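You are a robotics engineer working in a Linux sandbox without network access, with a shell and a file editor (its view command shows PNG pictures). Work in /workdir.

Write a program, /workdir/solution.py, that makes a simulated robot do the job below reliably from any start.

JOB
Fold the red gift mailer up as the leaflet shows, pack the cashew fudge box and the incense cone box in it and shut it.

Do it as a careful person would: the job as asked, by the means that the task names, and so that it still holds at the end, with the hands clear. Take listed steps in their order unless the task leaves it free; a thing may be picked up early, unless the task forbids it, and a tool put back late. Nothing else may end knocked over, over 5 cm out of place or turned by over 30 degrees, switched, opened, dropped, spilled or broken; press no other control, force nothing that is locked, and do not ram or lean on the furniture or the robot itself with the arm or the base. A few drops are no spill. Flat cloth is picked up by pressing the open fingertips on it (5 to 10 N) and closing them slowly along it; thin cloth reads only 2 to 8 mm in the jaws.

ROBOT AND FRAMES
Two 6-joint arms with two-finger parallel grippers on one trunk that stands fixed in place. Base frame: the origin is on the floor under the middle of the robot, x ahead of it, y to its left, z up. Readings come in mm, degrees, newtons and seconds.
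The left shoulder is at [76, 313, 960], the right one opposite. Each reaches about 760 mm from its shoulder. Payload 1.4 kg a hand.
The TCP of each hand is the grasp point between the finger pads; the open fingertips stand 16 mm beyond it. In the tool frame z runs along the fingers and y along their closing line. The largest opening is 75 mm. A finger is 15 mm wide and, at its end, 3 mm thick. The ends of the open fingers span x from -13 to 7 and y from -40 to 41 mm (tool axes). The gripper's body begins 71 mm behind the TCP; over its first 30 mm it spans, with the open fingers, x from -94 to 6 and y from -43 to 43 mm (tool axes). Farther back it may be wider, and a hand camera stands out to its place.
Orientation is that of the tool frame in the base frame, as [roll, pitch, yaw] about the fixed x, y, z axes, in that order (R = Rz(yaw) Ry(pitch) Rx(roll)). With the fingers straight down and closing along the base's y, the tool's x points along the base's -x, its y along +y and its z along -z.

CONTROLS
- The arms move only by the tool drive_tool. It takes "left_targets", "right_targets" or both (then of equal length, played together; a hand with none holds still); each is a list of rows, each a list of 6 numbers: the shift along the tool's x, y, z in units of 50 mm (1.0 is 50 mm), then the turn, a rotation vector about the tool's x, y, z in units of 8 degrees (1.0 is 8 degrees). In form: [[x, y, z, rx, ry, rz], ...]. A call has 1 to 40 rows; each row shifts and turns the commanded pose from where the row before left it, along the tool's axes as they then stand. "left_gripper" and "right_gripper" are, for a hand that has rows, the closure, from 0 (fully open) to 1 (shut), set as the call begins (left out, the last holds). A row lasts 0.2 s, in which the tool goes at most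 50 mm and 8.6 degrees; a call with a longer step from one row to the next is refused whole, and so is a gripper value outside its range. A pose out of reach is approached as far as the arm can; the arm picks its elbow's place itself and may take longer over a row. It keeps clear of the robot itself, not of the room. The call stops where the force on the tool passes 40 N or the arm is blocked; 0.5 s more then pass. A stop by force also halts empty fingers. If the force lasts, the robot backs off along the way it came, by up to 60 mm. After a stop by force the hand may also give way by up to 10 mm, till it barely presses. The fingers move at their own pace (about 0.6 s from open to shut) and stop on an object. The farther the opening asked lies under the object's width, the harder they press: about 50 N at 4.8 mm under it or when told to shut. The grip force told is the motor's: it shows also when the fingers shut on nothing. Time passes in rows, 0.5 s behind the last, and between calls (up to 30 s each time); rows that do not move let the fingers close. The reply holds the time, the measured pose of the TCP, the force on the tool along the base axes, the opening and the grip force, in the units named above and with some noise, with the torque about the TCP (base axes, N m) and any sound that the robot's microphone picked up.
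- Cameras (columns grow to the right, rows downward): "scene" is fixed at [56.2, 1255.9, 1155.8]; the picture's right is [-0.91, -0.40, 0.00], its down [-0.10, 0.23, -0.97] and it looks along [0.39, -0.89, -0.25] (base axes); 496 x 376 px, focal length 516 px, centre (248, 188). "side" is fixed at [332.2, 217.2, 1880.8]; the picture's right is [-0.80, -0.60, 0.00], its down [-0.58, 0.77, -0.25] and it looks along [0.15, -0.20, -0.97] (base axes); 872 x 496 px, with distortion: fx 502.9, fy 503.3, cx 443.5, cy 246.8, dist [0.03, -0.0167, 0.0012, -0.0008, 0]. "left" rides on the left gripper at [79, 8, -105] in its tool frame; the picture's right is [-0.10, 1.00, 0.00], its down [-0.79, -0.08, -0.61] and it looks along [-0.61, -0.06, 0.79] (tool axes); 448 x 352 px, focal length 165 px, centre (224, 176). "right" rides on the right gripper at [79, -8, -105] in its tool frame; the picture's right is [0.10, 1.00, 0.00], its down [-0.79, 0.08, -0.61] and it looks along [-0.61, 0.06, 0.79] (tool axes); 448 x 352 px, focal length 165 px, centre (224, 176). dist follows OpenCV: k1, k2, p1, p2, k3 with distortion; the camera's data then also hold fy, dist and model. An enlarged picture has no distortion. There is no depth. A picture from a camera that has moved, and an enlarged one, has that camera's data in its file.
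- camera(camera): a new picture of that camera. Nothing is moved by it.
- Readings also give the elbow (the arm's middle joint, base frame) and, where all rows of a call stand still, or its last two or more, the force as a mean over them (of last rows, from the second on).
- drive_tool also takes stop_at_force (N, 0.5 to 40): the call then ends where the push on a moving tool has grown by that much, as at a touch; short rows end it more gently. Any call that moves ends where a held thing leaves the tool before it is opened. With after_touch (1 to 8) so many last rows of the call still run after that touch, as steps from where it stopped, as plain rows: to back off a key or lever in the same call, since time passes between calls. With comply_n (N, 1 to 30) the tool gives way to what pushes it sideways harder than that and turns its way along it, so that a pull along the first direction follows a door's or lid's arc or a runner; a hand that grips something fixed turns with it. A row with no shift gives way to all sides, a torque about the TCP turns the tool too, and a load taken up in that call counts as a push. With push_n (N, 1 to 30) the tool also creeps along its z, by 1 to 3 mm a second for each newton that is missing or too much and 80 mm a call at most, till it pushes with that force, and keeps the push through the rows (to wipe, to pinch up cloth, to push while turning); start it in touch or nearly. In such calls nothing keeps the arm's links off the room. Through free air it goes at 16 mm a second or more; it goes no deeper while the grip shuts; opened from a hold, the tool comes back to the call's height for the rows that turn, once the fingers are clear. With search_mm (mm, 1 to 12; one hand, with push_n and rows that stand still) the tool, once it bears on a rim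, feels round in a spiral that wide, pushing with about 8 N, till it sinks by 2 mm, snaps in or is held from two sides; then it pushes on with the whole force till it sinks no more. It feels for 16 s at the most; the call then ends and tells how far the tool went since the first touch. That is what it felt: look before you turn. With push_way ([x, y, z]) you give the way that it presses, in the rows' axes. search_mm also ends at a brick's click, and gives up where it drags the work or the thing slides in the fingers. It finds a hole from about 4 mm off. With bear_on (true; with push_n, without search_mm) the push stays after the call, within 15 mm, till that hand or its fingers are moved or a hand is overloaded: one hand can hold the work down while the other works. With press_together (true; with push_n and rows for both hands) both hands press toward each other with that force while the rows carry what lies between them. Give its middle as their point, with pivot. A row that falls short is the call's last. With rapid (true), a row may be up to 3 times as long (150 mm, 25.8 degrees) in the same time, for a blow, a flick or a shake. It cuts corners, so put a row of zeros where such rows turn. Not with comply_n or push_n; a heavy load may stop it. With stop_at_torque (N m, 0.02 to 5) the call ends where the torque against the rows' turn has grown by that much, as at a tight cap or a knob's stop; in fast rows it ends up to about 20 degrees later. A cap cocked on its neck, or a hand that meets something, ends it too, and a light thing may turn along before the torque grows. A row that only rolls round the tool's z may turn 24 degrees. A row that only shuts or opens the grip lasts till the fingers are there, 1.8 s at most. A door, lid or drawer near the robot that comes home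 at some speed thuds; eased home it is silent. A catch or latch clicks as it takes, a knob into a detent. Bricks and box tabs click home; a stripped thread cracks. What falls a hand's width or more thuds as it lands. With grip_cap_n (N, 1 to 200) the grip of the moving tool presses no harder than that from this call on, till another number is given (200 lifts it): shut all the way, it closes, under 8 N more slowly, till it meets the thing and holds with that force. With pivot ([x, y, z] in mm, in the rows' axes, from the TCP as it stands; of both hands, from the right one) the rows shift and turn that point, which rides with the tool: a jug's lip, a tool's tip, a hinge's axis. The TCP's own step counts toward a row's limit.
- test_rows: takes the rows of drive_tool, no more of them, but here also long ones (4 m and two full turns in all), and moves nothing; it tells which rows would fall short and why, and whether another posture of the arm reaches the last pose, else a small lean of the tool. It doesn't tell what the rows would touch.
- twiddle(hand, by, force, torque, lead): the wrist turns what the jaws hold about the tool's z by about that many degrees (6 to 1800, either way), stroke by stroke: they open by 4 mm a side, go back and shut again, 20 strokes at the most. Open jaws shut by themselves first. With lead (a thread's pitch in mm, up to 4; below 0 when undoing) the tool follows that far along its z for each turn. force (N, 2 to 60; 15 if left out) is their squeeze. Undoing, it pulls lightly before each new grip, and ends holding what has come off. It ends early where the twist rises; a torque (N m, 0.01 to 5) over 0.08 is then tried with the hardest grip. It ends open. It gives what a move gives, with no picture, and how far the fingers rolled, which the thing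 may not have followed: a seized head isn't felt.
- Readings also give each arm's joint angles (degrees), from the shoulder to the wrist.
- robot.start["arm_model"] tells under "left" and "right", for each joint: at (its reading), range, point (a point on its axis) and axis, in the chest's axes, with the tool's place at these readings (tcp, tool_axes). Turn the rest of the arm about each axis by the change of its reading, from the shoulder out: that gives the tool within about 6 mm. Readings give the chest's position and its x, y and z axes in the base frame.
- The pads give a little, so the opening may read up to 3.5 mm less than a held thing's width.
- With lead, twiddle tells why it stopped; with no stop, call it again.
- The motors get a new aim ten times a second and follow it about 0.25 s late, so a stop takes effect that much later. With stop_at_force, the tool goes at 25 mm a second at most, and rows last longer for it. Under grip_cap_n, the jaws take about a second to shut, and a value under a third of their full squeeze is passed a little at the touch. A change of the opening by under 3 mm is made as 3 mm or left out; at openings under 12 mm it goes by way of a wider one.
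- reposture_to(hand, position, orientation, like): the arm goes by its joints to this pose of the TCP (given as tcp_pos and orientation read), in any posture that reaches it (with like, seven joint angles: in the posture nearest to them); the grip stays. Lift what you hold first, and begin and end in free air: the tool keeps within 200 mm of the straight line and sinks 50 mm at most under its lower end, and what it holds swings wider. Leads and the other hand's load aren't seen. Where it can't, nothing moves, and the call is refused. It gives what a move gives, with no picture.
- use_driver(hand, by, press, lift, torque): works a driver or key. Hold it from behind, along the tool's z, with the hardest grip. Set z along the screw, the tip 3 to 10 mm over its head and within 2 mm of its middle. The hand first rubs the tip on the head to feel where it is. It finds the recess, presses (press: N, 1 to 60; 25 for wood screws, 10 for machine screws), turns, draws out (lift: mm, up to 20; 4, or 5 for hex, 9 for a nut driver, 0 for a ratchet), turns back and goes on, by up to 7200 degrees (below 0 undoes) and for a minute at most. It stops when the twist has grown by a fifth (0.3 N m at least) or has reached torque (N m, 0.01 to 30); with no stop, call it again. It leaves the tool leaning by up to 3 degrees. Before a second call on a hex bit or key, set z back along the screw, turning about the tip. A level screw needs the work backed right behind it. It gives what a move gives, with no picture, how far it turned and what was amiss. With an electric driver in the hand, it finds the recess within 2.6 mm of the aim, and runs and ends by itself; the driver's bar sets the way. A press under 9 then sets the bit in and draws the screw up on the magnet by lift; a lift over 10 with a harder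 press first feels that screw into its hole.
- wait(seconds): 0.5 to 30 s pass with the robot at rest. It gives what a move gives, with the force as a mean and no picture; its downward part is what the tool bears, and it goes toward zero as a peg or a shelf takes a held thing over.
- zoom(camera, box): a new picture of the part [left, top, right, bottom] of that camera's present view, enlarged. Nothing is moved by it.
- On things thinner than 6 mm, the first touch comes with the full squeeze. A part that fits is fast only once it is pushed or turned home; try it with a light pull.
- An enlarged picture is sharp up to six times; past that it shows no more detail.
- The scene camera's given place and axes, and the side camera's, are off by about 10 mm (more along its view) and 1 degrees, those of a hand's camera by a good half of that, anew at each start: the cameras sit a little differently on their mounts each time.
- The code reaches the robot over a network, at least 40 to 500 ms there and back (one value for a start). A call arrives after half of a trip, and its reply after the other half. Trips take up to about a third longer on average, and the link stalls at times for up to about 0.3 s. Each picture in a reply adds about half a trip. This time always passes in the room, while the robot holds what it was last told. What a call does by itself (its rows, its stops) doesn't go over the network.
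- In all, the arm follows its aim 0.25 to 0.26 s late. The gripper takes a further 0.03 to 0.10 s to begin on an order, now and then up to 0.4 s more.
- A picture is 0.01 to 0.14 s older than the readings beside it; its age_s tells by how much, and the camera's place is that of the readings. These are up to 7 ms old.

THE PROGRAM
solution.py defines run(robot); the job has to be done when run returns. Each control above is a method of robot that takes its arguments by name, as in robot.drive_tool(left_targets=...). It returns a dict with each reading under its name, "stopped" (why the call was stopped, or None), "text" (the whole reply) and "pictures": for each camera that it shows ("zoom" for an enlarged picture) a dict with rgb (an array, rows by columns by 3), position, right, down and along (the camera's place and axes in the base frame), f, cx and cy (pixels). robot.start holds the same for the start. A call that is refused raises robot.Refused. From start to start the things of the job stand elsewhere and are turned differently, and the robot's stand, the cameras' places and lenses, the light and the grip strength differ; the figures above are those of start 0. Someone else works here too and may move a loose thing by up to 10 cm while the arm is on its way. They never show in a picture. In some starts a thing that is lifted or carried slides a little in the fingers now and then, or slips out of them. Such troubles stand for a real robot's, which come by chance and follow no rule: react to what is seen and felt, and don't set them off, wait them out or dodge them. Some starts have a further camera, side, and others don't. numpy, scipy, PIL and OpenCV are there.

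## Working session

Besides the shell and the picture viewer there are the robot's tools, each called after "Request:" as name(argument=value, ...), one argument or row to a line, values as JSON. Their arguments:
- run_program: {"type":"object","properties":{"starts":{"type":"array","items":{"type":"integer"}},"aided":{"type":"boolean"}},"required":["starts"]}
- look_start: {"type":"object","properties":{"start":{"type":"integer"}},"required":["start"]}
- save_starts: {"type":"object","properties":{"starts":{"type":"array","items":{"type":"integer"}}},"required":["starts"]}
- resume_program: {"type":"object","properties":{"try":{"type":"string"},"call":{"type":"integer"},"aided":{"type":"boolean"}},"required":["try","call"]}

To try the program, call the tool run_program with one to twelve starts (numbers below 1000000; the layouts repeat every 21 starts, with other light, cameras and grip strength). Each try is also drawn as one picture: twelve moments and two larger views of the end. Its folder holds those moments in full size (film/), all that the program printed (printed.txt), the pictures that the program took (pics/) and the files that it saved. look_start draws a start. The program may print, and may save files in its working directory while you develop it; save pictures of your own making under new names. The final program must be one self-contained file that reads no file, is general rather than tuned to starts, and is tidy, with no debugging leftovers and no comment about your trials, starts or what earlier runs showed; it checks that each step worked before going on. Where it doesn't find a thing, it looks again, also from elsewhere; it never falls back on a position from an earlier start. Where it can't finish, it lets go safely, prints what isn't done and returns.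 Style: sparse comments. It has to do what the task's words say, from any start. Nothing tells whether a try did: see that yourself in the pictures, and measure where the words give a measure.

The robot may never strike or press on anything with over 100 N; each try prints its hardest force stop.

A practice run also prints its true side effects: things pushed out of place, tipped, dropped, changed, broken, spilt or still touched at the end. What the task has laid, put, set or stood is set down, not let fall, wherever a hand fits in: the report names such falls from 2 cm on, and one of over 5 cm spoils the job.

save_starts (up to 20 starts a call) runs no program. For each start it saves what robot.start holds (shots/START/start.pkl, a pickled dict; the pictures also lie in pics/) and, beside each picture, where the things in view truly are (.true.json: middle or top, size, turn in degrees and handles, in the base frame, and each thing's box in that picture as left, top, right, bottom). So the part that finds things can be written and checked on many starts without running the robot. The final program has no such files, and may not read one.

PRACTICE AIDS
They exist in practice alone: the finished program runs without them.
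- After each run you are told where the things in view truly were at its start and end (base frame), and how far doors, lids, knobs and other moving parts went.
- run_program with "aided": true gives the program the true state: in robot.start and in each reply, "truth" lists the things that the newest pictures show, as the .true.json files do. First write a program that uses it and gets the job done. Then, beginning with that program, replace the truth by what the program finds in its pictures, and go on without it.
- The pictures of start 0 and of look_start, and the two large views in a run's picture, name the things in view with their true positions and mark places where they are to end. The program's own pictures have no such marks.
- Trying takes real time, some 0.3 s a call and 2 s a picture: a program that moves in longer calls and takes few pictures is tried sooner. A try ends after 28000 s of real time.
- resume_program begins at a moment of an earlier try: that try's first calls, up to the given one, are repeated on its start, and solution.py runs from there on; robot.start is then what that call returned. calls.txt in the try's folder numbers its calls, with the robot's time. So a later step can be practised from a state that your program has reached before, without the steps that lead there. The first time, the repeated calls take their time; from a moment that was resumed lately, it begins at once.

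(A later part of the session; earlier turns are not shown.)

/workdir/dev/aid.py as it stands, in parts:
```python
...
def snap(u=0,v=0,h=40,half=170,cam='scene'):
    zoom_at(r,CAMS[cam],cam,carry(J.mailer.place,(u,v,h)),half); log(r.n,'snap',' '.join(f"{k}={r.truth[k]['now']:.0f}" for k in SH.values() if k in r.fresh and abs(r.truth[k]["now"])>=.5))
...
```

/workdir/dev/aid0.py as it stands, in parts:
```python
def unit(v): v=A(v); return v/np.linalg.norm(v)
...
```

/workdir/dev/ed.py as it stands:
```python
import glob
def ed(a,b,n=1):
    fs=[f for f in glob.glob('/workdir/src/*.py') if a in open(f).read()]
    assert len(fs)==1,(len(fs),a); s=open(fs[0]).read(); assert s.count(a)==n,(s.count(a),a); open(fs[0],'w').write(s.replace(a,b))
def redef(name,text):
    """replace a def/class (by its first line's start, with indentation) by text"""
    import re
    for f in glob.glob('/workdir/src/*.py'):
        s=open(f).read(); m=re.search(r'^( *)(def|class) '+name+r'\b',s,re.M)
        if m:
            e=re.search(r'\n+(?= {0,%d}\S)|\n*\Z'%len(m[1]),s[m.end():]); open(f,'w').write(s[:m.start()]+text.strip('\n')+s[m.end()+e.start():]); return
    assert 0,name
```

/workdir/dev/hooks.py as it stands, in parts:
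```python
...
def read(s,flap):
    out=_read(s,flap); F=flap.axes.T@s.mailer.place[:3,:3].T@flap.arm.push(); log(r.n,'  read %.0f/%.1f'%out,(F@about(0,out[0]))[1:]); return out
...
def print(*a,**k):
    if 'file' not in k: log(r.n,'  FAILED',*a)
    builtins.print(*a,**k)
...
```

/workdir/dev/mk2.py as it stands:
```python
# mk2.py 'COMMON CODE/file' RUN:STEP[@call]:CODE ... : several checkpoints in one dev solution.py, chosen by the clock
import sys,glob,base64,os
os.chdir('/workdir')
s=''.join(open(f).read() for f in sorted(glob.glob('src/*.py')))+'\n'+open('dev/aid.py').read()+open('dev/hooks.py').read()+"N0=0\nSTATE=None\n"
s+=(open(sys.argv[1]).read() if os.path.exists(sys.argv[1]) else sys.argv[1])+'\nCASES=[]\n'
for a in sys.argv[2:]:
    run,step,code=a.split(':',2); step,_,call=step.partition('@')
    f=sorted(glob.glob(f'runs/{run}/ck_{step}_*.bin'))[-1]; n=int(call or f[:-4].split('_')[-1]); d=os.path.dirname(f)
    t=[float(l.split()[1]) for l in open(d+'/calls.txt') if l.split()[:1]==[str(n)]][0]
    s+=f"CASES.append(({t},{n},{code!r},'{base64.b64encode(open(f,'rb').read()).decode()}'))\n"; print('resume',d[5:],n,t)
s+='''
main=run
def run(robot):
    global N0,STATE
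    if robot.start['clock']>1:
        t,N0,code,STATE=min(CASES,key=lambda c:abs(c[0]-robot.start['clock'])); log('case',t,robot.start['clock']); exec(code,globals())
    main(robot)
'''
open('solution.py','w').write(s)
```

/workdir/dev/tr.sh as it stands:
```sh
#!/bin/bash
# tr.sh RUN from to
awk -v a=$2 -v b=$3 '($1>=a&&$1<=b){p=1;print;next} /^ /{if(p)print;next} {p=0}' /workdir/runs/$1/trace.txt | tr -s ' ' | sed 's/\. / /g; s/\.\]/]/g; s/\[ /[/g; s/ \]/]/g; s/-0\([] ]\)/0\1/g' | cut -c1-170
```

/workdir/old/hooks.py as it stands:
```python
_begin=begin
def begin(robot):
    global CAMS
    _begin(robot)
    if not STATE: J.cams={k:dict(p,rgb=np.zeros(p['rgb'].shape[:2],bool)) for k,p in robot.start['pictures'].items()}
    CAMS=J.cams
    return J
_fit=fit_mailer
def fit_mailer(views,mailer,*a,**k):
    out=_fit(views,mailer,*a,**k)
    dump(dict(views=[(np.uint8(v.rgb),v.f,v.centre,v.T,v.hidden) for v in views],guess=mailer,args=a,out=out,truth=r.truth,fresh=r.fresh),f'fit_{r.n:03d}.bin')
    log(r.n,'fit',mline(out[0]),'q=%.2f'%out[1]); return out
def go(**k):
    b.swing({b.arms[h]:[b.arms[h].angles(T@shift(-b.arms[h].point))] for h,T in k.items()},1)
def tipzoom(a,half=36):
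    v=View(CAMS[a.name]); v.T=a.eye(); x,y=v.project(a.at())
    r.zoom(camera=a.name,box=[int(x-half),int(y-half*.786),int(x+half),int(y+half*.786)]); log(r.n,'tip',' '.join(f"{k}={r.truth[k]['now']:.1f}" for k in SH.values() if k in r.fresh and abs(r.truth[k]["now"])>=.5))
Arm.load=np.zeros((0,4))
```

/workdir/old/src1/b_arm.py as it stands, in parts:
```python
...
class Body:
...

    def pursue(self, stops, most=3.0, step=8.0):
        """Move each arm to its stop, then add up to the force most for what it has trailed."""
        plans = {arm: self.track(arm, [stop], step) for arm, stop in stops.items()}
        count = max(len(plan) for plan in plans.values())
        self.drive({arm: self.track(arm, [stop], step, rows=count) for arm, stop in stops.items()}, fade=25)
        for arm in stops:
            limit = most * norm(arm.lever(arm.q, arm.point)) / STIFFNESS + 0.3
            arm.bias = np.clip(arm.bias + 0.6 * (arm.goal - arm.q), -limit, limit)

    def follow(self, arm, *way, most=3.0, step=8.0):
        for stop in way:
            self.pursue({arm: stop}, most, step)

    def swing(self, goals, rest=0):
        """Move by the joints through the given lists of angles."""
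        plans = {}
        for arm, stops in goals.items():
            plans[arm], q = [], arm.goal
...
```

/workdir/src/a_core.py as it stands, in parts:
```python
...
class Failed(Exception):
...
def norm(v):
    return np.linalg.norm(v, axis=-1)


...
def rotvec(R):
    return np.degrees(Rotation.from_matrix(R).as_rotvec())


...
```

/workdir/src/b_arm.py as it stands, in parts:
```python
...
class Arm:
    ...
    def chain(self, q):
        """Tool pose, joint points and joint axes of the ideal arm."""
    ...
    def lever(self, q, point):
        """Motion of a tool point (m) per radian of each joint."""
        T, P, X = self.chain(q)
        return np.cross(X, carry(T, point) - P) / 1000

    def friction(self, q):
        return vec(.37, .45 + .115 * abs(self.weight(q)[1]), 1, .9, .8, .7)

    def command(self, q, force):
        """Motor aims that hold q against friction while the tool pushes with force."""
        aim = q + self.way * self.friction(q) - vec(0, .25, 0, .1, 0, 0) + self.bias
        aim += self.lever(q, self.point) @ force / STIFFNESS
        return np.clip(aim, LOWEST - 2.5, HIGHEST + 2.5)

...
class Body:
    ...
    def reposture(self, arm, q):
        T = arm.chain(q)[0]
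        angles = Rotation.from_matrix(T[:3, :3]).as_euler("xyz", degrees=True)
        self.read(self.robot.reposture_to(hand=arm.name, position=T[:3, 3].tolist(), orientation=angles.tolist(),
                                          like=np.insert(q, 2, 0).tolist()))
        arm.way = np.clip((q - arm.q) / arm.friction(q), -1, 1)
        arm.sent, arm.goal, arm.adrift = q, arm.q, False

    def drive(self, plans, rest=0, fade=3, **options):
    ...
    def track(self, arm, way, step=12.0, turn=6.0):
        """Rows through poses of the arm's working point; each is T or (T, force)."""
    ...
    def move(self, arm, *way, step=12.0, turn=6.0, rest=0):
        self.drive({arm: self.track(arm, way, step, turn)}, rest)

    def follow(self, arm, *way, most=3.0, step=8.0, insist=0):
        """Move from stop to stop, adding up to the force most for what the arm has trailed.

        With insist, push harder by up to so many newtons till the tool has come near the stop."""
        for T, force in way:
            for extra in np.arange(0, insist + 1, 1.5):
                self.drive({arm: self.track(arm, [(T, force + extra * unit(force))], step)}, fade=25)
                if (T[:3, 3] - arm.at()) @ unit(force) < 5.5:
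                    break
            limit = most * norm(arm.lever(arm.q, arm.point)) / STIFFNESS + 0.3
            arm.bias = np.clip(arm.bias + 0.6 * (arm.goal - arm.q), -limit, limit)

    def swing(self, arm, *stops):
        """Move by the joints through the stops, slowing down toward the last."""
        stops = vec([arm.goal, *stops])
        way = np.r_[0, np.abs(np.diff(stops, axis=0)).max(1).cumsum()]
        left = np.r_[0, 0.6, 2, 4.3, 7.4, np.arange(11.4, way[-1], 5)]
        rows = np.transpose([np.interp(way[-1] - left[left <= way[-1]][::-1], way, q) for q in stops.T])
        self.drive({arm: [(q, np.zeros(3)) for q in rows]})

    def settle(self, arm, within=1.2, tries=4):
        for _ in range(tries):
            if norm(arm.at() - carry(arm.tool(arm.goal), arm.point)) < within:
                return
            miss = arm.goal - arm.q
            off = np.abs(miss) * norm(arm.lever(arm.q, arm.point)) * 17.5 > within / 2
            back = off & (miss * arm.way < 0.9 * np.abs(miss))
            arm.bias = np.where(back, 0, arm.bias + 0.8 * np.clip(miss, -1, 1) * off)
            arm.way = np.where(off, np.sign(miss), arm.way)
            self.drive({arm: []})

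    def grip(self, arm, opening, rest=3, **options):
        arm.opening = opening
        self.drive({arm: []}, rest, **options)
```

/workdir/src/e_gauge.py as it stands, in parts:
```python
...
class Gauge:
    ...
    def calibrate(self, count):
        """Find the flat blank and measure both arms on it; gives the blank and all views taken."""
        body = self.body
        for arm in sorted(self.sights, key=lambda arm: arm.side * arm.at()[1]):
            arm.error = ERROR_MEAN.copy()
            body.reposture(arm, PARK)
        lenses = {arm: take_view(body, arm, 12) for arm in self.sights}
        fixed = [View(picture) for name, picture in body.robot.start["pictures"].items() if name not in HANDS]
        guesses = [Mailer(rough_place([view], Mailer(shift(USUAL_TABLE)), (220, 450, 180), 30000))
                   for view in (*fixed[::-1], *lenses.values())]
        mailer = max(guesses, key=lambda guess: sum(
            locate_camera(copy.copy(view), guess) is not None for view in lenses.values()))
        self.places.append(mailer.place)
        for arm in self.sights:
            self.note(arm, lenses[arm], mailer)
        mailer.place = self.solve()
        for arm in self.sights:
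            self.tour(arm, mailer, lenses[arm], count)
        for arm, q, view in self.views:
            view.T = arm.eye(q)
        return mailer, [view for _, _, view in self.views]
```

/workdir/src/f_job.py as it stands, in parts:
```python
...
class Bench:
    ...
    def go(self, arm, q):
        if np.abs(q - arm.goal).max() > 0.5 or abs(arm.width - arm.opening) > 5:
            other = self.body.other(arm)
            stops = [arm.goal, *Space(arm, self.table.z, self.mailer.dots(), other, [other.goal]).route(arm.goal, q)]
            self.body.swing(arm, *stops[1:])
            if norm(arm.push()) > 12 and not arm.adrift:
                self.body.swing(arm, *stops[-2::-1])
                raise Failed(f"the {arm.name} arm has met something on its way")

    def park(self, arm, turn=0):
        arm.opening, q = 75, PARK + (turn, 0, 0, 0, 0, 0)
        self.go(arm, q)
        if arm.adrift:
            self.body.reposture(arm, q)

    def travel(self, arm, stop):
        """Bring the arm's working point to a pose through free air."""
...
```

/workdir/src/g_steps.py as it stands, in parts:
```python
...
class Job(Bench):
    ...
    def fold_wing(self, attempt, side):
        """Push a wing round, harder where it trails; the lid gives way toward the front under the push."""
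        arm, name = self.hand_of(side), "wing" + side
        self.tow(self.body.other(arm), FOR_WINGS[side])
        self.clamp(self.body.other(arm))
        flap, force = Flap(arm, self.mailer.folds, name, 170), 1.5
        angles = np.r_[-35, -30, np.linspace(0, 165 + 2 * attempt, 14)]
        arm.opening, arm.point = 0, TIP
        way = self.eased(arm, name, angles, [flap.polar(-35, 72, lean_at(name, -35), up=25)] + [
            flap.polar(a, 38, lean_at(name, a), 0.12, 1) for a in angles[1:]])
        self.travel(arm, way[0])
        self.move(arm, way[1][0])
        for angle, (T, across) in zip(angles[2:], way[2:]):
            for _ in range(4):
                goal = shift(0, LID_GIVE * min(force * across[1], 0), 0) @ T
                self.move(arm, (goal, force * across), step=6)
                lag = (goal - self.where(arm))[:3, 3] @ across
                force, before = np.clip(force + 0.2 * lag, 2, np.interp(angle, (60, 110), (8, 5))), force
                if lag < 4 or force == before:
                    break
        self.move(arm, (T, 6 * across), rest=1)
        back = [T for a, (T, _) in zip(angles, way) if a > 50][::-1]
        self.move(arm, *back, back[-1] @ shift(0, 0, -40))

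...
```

```bash
cd /workdir; cat runs/083_start119/log.txt | cut -c1-330; cat runs/084_start114/log.txt | cut -c1-120; cat > dev/snap.sh <<'E'
#!/bin/bash
# snap.sh RUN a b KEYS(regex) : trace with true angles
/workdir/dev/tr.sh $1 $2 $3 >/dev/null; python3 - "$@" <<'P'
import sys,re
run,a,b,keys=sys.argv[1:5]; p=0
for l in open(f'/workdir/runs/{run}/trace.txt'):
    if l[0]!=' ':
        p=int(a)<=int(l.split()[0])<=int(b)
        if p: g=[' '.join('%g'%(float(x)+0) for x in s.split()) for s in re.findall(r'\[(.*?)\]',l)]; print('\n'+l.split()[0],l.split()[3],'|'.join(g),end=' ')
    elif p: print(*re.findall(r' (t[\d.]+|(?:%s)=\S+)'%keys,l),end='')
P
E
chmod +x dev/snap.sh; dev/snap.sh 084_start114 500 620 'B|lid|wing.' | awk '!(/ r /&&$1<560)' | sed 's/wing//g' | cut -c1-110
```

```text
case 1010.2 1010.2
start [348.8, 186.8, 779.9] [169.4, 31.2, -124.1] 38.8 1010.2 []
every row is in reach
zero [348.7, 186.8, 779.8] [169.4, 31.2, -124.1] 38.8 1011.8 []
open [349.1, 188.2, 782.7] [169.3, 31.6, -124.0] 45.8 1013.5 ["right hand out of reach, approached as far as the arm can: row 1 (row 1: the arm can't take that pose from this posture; short by 0.0 mm and 5.0 degrees)"]
rep [348.8, 188.3, 782.8] [169.3, 31.6, -124.0] 45.8 1014.7 []
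zero [348.8, 188.3, 782.8] [169.3, 31.6, -124.0] 45.8 1015.9 []
open [348.8, 188.4, 782.9] [169.3, 31.6, -124.0] 49.7 1017.6 []
zero [348.8, 188.4, 782.9] [169.3, 31.6, -124.0] 49.7 1018.8 []
case 1027.3 1027.3
== 16 fold the left wing call 486 0s clock 1027.3
494  look 385,140,-123 d11 q84
504  look 412,195,-81 d6 q83
546  look 411,196,-80 d3 q87 wingL=98
== 17 fold the right wing call 546 170s clock 1093.0
561  look 409,196,-80 d3 q89
573  look 416,201,-91 d3 q89
617  look 416,199,-92 d4 q89 wingR=100
END 18 617 369s

507 l -151 103 134|-152 101 133|0 0 0|0 0 2 t0 B=90
509 l -125 81 110|-127 79 110|0 0 0|0 0 1 t0 B=90?
511 l -130 57 110|-131 57 108|0.2 -1.5 0|-1 -2 2 t0 B=90? L=10
513 l -129 47 110|-130 48 109|0.7 -1.9 0|0 -2 2 t1 B=90? L=15
515 l -126 39 110|-126 41 111|1.2 -1.9 0|1 -3 0 t1 B=90? L=23
517 l -122 32 110|-123 32 110|1.8 -1.8 0|2 -2 1 t1 B=90? L=41
519 l -116 28 110|-117 21 110|2.2 -1.4 0|2 0 2 t1 B=90? L=60
521 l -109 26 111|-111 20 109|1.9 -0.7 0|2 0 1 t0 B=90? L=69
523 l -101 24 111|-104 20 108|2.1 -0.3 0|2 0 1 t0 B=90? L=82
525 l -93 24 111|-93 21 109|2.5 0.2 0|2 1 1 t0 B=90? L=98
527 l -84 25 111|-83 21 110|2.5 0.8 0|2 1 0 t0 B=90? L=113
529 l -76 28 111|-74 25 112|2.2 1.4 0|1 1 1 t0 B=90? L=126
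531 l -69 32 111|-68 30 111|1.7 1.6 0|2 2 0 t0 B=90? lid=-2 L=135
533 l -63 38 110|-64 35 108|1.4 2.1 0|1 2 1 t0 B=90? lid=-3 L=145
535 l -58 45 110|-59 47 111|1.1 2.9 0|0 2 2 t0 B=90? lid=-4 L=157
537 l -55 52 110|-58 52 110|0.4 2.8 0|1 2 1 t0 B=90? lid=-4 L=166
539 l -55 52 110|-58 62 117|0.9 6 -0.1|0 2 1 t0 B=90? lid=-7 L=172
541 l -135 34 146|-134 35 149|0 0 0|-1 0 1 t0 B=89 lid=-7? L=98
556 l -68 -62 88|-67 -64 88|0 0 0|0 0 0 t0 B=89 lid=-2 L=98
562 l -55 -62 40|-57 -66 39|0 0 0|0 0 1 t0 B=89 lid=-2 L=98
564 l -55 -62 40|-57 -63 39|0 0 0|0 0 1 t0 B=89 lid=-1 L=98
566 r 458 -234 285|458 -234 284|0 0 0|0 0 0 t0 B=89 lid=-1 L=98
568 l -70 -42 40|-71 -42 40|0 0 0|0 0 0 t0 B=89 lid=-1 L=98
574 l -55 -62 40|-57 -63 38|0 0 -15|0 0 -14 t0 B=89 lid=-1 L=98
576 r 151 105 133|152 107 132|0 0 0|0 0 1 t0 B=89 lid=-1 L=98
578 r 125 82 109|125 82 108|0 0 0|0 0 0 t0 B=89? lid=-1? L=98
580 r 130 58 110|131 59 103|-0.2 -1.5 0.1|0 -1 1 t0 B=89? lid=-1? L=98 R=7
582 r 129 49 110|130 47 111|-0.7 -1.9 0.1|-2 -2 -1 t1 B=89? lid=-1? L=98 R=10
584 r 126 41 111|127 45 113|-1.1 -1.7 0.1|-3 -2 -2 t1 B=89? lid=-1? L=98 R=12
586 r 122 33 111|123 41 114|-1.9 -1.9 0.1|-3 -3 -2 t1 B=89? lid=-1? L=98 R=22
588 r 122 30 111|120 35 113|-2.9 -2.9 0.1|-3 -4 -1 t1 B=89? lid=-1? L=98 R=38
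590 r 116 26 111|108 15 116|-3.8 -2.4 0.1|-3 -1 -1 t0 B=89? lid=-1? L=98? R=82
592 r 109 27 111|106 21 112|-1.9 -0.7 0|-2 0 -1 t0 B=89? lid=-1? L=98? R=79
594 r 101 26 112|102 22 108|-2 -0.2 0|-2 0 -1 t0 B=89? lid=-1? L=98? R=89
596 r 93 26 112|93 23 108|-2.1 0.2 0|-2 1 -1 t0 B=89? lid=2 L=98? R=105
598 r 84 26 112|85 26 109|-2.1 0.7 0|-3 1 -1 t0 B=89? L=98? R=119
600 r 76 29 111|77 29 110|-2 1.2 -0.1|-3 2 -1 t0 B=89? lid=-1 L=98? R=129
602 r 69 33 111|71 34 110|-1.8 1.7 -0.1|-2 2 0 t0 B=89? lid=-2 L=98? R=138
604 r 63 39 111|66 39 109|-1.5 2.2 -0.1|-2 2 0 t0 B=89? lid=-3 L=98? R=149
606 r 58 46 111|64 45 106|-1.1 2.8 -0.1|-3 4 -1 t0 B=89? lid=-3 L=98? R=164
608 r 55 54 110|58 59 113|-0.5 3.4 -0.2|0 3 1 t0 B=87 lid=-6 L=98? R=172
610 r 55 54 110|57 66 122|-0.9 6 -0.3|2 2 1 t0 B=86 lid=-9 L=98? R=172
612 r 138 36 145|139 35 139|0 0 0|0 0 1 t0 B=86? lid=-9? L=98 R=100
```

```bash
cd /workdir
cat > /tmp/e.py <<'E'
exec(open('/workdir/dev/ed.py').read())
ed('(T, 6 * across), rest=1)','(T, (3.5 + attempt) * across), rest=1)')
ed('''        arm.way = np.clip((q - arm.q) / arm.friction(q), -1, 1)
        arm.sent, arm.goal, arm.adrift = q, arm.q, False
''','''        arm.sent, arm.adrift = q, False

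    def anchor(self, arm):
        """Make the measured pose the commanded one, which is unknown after a stop or a shortfall."""
        with contextlib.suppress(self.robot.Refused):
            self.reposture(arm, arm.q)
''')
ed('''            body.reposture(arm, PARK)
''','''            body.reposture(arm, PARK)
            arm.goal, arm.way = arm.q, np.clip((PARK - arm.q) / arm.friction(PARK), -1, 1)
''')
redef('park','''
    def park(self, arm, turn=0):
        arm.opening = 75
        self.go(arm, PARK + (turn, 0, 0, 0, 0, 0))
''')
ed('''            other = self.body.other(arm)
            stops = [arm.goal,''','''            if arm.adrift:
                self.body.anchor(arm)
            other = self.body.other(arm)
            stops = [arm.goal,''')
ed(' > 12 and not arm.adrift:',' > 12:')
redef('drive','''
    def rows(self, plans, rest, fade):
        count = max(1, max(len(p) for p in plans.values()) + rest)
        aims = {}
        for arm, plan in plans.items():
            aims[arm] = [arm.sent]
            for i in range(count):
                q, arm.force = plan[min(i, len(plan) - 1)] if plan else (arm.goal, arm.force)
                arm.way = np.clip(arm.way + (q - arm.goal) / 0.12, -1, 1)
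                arm.bias *= np.exp(-np.abs(q - arm.goal) / fade)
                arm.goal = q
                aims[arm].append(arm.command(q, arm.force))
            arm.sent = aims[arm][-1]
        rows = {arm: [] for arm in plans}
        for i in range(count):
            for parts in range(1, 40):
                steps = {}
                for arm in plans:
                    T = arm.chain(np.linspace(aims[arm][i], aims[arm][i + 1], parts + 1))[0]
                    D = inv(T[:-1]) @ T[1:]
                    steps[arm] = np.c_[D[:, :3, 3] / 50, rotvec(D[:, :3, :3]) / 8]
                if all(norm(s.reshape(-1, 3)).max() < 0.99 for s in steps.values()):
                    break
            for arm in plans:
                rows[arm] += steps[arm].tolist()
        return rows
''')
redef('rows','''
    def rows(self, arm, plan, fade):
        rows = []
        for q, arm.force in plan:
            arm.way = np.clip(arm.way + (q - arm.goal) / 0.12, -1, 1)
            arm.bias *= np.exp(-np.abs(q - arm.goal) / fade)
            aim = arm.command(q, arm.force)
            for parts in range(1, 40):
                T = arm.chain(np.linspace(arm.sent, aim, parts + 1))[0]
                D = inv(T[:-1]) @ T[1:]
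                steps = np.c_[D[:, :3, 3] / 50, rotvec(D[:, :3, :3]) / 8]
                if norm(steps.reshape(-1, 3)).max() < 0.99:
                    break
            rows += steps.tolist()
            arm.goal, arm.sent = q, aim
        return rows

    def drive(self, arm, plan=(), rest=0, fade=3, **options):
        """plan: motor angles and force for each row; rest: rows that stand still after them."""
        stops = list(plan) + [plan[-1] if plan else (arm.goal, arm.force)] * max(rest, not plan)
        rows, other = self.rows(arm, stops, fade), self.other(arm)
        for i in range(0, len(rows), 40):
            self.read(self.robot.drive_tool(**options, **{
                arm.name + "_targets": rows[i:i + 40], arm.name + "_gripper": float(np.clip(1 - arm.opening / 75, 0, 1))}))
            self.heard += self.reply["text"]
            short = vec(re.findall(r"short by ([\\d.]+) mm and ([\\d.]+) deg", self.reply["text"])).reshape(-1, 2)
            reason = self.reply["stopped"] or "falls short" * bool((short > (4.5, 12)).any())
            if reason:
                for each in (arm, other):
                    each.sent, each.adrift = each.q, True
                if "left the tool" in reason and not len(arm.load):
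                    if norm(other.force):
                        self.drive(other)
                    return self.drive(arm, plan[np.argmin([norm(q - arm.q) for q, _ in plan] + [np.inf]):], rest, fade, **options)
                for each in (arm, other):
                    self.anchor(each)
                    each.goal, each.way, each.force = each.q, np.zeros(6), np.zeros(3)
                raise Failed("an arm " + reason)
            arm.adrift |= short.size > 0
        if short.size and norm(arm.force) < 4:
            self.anchor(arm)
''')
ed('self.drive({arm: self.track(arm, way, step, turn)}, rest)','self.drive(arm, self.track(arm, way, step, turn), rest)')
redef('follow','''
    def follow(self, arm, *way, most=3.0, step=8.0):
        """Move from stop to stop, adding up to the force most for what the arm has trailed."""
        for stop in way:
            self.drive(arm, self.track(arm, [stop], step), fade=25)
            limit = most * norm(arm.lever(arm.q, arm.point)) / STIFFNESS + 0.3
            arm.bias = np.clip(arm.bias + 0.6 * (arm.goal - arm.q), -limit, limit)
''') if 0 else None
ed('''most=3.0, step=8.0, insist=0):
        """Move from stop to stop, adding up to the force most for what the arm has trailed.

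        With insist, push harder by up to so many newtons till the tool has come near the stop."""
        for T, force in way:
            for extra in np.arange(0, insist + 1, 1.5):
                self.drive({arm: self.track(arm, [(T, force + extra * unit(force))], step)}, fade=25)
                if (T[:3, 3] - arm.at()) @ unit(force) < 5.5:
                    break
''','''most=3.0, step=8.0):
        """Move from stop to stop, adding up to the force most for what the arm has trailed."""
        for stop in way:
            self.drive(arm, self.track(arm, [stop], step), fade=25)
''')
ed('self.drive({arm: [(q, np.zeros(3)) for q in rows]})','self.drive(arm, [(q, np.zeros(3)) for q in rows])')
ed('self.drive({arm: []})','self.drive(arm)')
ed('self.drive({arm: []}, rest, **options)','self.drive(arm, rest=rest, **options)')
E
python3 /tmp/e.py; grep -h "left the tool" runs/08[12]*/log.txt | cut -c1-200 | head -20; grep -B1 -A12 "== 19" runs/081_start7/log.txt | cut -c1-160; grep " box " runs/081_start7/log.txt | tail -3; cat dev/dry_extra.py
```

```text
  !! 318 ['stopped in row 2 (right hand): the held thing left the tool; the commanded pose is now the measured one']
  !! 643 ['stopped in row 3 (left hand): the held thing left the tool; the commanded pose is now the measured one']
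  !! 682 ['stopped in row 1 (left hand): the held thing left the tool; the commanded pose is now the measured one']
  !! 691 ['stopped in row 1 (left hand): the held thing left the tool; the commanded pose is now the measured one']
  !! 577 ['stopped in row 2 (left hand): the held thing left the tool; the commanded pose is now the measured one']
  !! 684 ['stopped in row 3 (left hand): the held thing left the tool; the commanded pose is now the measured one']
657  look 437,200,-11 d4 q88 tuck=39 VIS earFL:79/90 earBL:81/90 innerL:112/98
== 19 shut the lid call 657 2474s clock 1348.2
662  look 435,203,-11 d4 q89 VIS earBL:81/90 topL:73/81 innerL:113/98 earBR:75/90
685  look 434,201,-10 d4 q87 lid=79 tuck=98 VIS F:84/89 earFL:75/90 earBL:81/90 topL:72/81 innerL:115/98
685   BACKOFF
689  look 434,201,-10 d0 q87 lid=79 tuck=98 VIS F:84/89 earFL:72/90 earBL:81/90 topL:72/81 innerL:115/98
694  look 435,201,-10 d1 q88 VIS earBL:81/90 topL:70/81 innerL:115/98 earBR:75/90
717  look 418,167,-4 d50 q81 lid=79 tuck=99 VIS F:84/89 earFL:71/90 outerL:100/90 topL:72/81 innerL:117/98
GAVE UP 19
717   BACKOFF
END 19 717 2587s
451  box incens 383,-121,175 w40 true 377,-118,752,174 t0
453  box incens 378,-119,175 w40 true 377,-118,752,174 t0
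478  box incens 386,225,62 w40 true 373,214,769,60 t0
```

```bash
cd /workdir && wc -l src/* dev/*.py && cat dev/hooks.py
```

```text
   138 src/a_core.py
   270 src/b_arm.py
    81 src/c_shape.py
   132 src/c_space.py
   291 src/d_sight.py
   153 src/e_gauge.py
   167 src/e_table.py
   173 src/f_job.py
   527 src/g_steps.py
    60 dev/aid.py
    13 dev/aid0.py
    52 dev/base0.py
    59 dev/dry.py
     0 dev/dry_extra.py
    12 dev/ed.py
    68 dev/geo.py
    62 dev/hooks.py
    30 dev/kin0.py
    13 dev/lay.py
    19 dev/lib.py
     9 dev/mk.py
    19 dev/mk2.py
    67 dev/model0.py
    11 dev/mont.py
    54 dev/opt.py
    12 dev/sum.py
    19 dev/t_box.py
    26 dev/t_fit.py
    21 dev/t_table.py
    13 dev/x0.py
    15 dev/x1.py
   428 dev/y1.py
    36 dev/y2.py
  3050 total
# dev hooks: TRUTH (use truth in look), STOP (last step index+1), SNAP (extra scene zooms after each drive in these steps)
TRUTH=False; STOP=99; SNAP=(); TRIES=4
def sh(a,tag=''):
    M=J.mailer.place
    log(r.n,tag,a.name[0],J.where(a,a.goal)[:3,3].round(),J.where(a)[:3,3].round(),'F',M[:3,:3].T@a.push(),'w',a.width)
def mline(m): return f"{m.place[:2,3]} {yaw_of(m.place):.1f} "+' '.join(f'{k}={v:.0f}' for k,v in m.folds.items() if abs(v)>=1.5)
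def jpg(v): return cv2.imencode('.jpg',np.uint8(v.rgb),[cv2.IMWRITE_JPEG_QUALITY,97,cv2.IMWRITE_JPEG_SAMPLING_FACTOR,cv2.IMWRITE_JPEG_SAMPLING_FACTOR_444])[1]
_fit=fit_mailer; _look=Bench.look; _read=Bench.read; _find=find_box; _drive=Body.drive
def true_state(m):
    if 'red gift mailer' not in r.seen: return None
    return Mailer(shift(*J.off,J.table.z-740)@r.mailer(),m.folds|{k:r.truth[k]['now'] for k in CREASES if k in r.seen})
def fit_mailer(views,mailer,*a,**k):
    t=J.step and true_state(mailer) or None; t0=time.process_time()
    dump(dict(views=[(jpg(v),v.f,v.centre,v.T,v.hidden) for v in views],guess=mailer,args=a,true=t,seen=r.seen,step=J.step,force=[norm(x.force) for x in(L,R)],q=[L.q,R.q],width=[L.width,R.width],tilt=r.truth.get('red gift mailer')),f'fit_{r.n:04d}.bin')
    m,q=_fit(views,mailer,*a,**k)
    bad=[f'{k}:{m.folds[k]:.0f}/{t.folds[k]:.0f}' for k in CREASES if k in r.seen and abs(t.folds[k]-m.folds[k])>(4 if k in 'FB' else 8)] if t else []
    if t and apart(m.place,t.place)>8: bad.append('off%.0f'%apart(m.place,t.place))
    if t and r.truth['red gift mailer']['tilt']>1: bad.append('tilt%d'%r.truth['red gift mailer']['tilt'])
    log(r.n,' look %.0f,%.0f,%.0f'%(*m.place[:2,3],yaw_of(m.place)),'d%.0f q%.0f'%(apart(mailer.place,m.place),100*q),*[f'{k}={(t or m).folds[k]:.0f}' for k in CREASES if k in a[0] or a[0] and k in 'FB' and 5<J.step<14],*['VIS']*bool(bad),*bad)
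    return m,q
def look(s,*a):
    r.seen=set(); return _look(s,*a)
Bench.look=look
def read(s,flap):
    out=_read(s,flap); F=flap.axes.T@s.mailer.place[:3,:3].T@flap.arm.push(); log(r.n,'  read %.0f/%.1f'%out,(F@about(0,out[0]))[1:]); return out
Bench.read=read
def find_box(v,name,m,**k):
    t=r.truth.get(name); dump(dict(views=[(jpg(v),v.f,v.centre,v.T,v.hidden)],name=name,true=t,mailer=m),f'box_{r.n:04d}_{name[0]}.bin'); out=_find(v,name,m,**k)
    if out is None or not t: log(r.n,' box',name[0],None); return out
    Tt=flat_pose(*(t['centre'][:2]+vec(J.off)),t['yaw'],740); D=inv(Tt)@out; U=inv(m.place)@Tt
    log(r.n,' box',name[0],'err %.0f,%.0f,%.0f'%(*D[:2,3],(yaw_of(D)+90)%180-90),*(['in %.0f,%.0f,%.0f z%d t%d'%(*U[:2,3],(yaw_of(U)+90)%180-90,t['centre'][2]-740,t['tilt'])] if norm(U[:2,3])<120 else [])); return out
def drive(s,plans,*a,**k):
    _drive(s,plans,*a,**k)
    for A in plans:
        if J.mailer is not None and J.step:
            print(r.n,J.step,sys._getframe(2).f_back.f_code.co_name,A.name[0],J.where(A,A.goal)[:3,3].round(),J.where(A)[:3,3].round(),(J.mailer.place[:3,:3].T@A.force).round(1),(J.mailer.place[:3,:3].T@A.push()).round(),A.width,s.reply[A.name+'_gripper_force'],file=_TRACE,flush=True)
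            if J.step in SNAP: r.zoom(camera=A.name,box=[74,100,374,336]); print('    ',r.line(),file=_TRACE,flush=True)
Body.drive=drive
import sys,builtins
def print(*a,**k):
    if 'file' not in k: log(r.n,'  FAILED',*a)
    builtins.print(*a,**k)
_bo=Bench.back_off
def back_off(s): log(r.n,'  BACKOFF'); _bo(s)
Bench.back_off=back_off
_TRACE=open('trace.txt','w')
def begin(robot):
    global r,J,b,L,R
    r=Spy(robot,N0); J=undump(base64.b64decode(STATE),r) if STATE else Job(r); b=J.body; L,R=b.left,b.right
    if STATE: b.read(robot.start); J.laid=J.laid if isinstance(J.laid,dict) else {FIRST:J.laid}
    else: J.step=0; J.off=(0,0)
def run(robot):
    begin(robot); steps=list(J.steps()); globals()['ATTEMPTS']=TRIES
    while J.step<min(STOP,len(steps)):
        title,step,*details=steps[J.step]; log('==',J.step,title,'call',r.n,f'{time.time()-r.t0:.0f}s','clock',b.reply.get('clock'))
        if not J.carry_out(title,step,*details): log('GAVE UP',J.step); break
        if not J.step:
            if 'red gift mailer' in r.truth: J.off=J.mailer.place[:2,3]-r.mailer()[:2,3]
            log(mline(J.mailer),'z',J.table.z,'off',J.off,'edge',J.table.edge,[c.name for c in J.cameras])
        J.step+=1; dump(J,f'ck_{J.step}_{r.n}.bin')
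    if STOP>50: J.back_off()
    log('END',J.step,r.n,f'{time.time()-r.t0:.0f}s')
```

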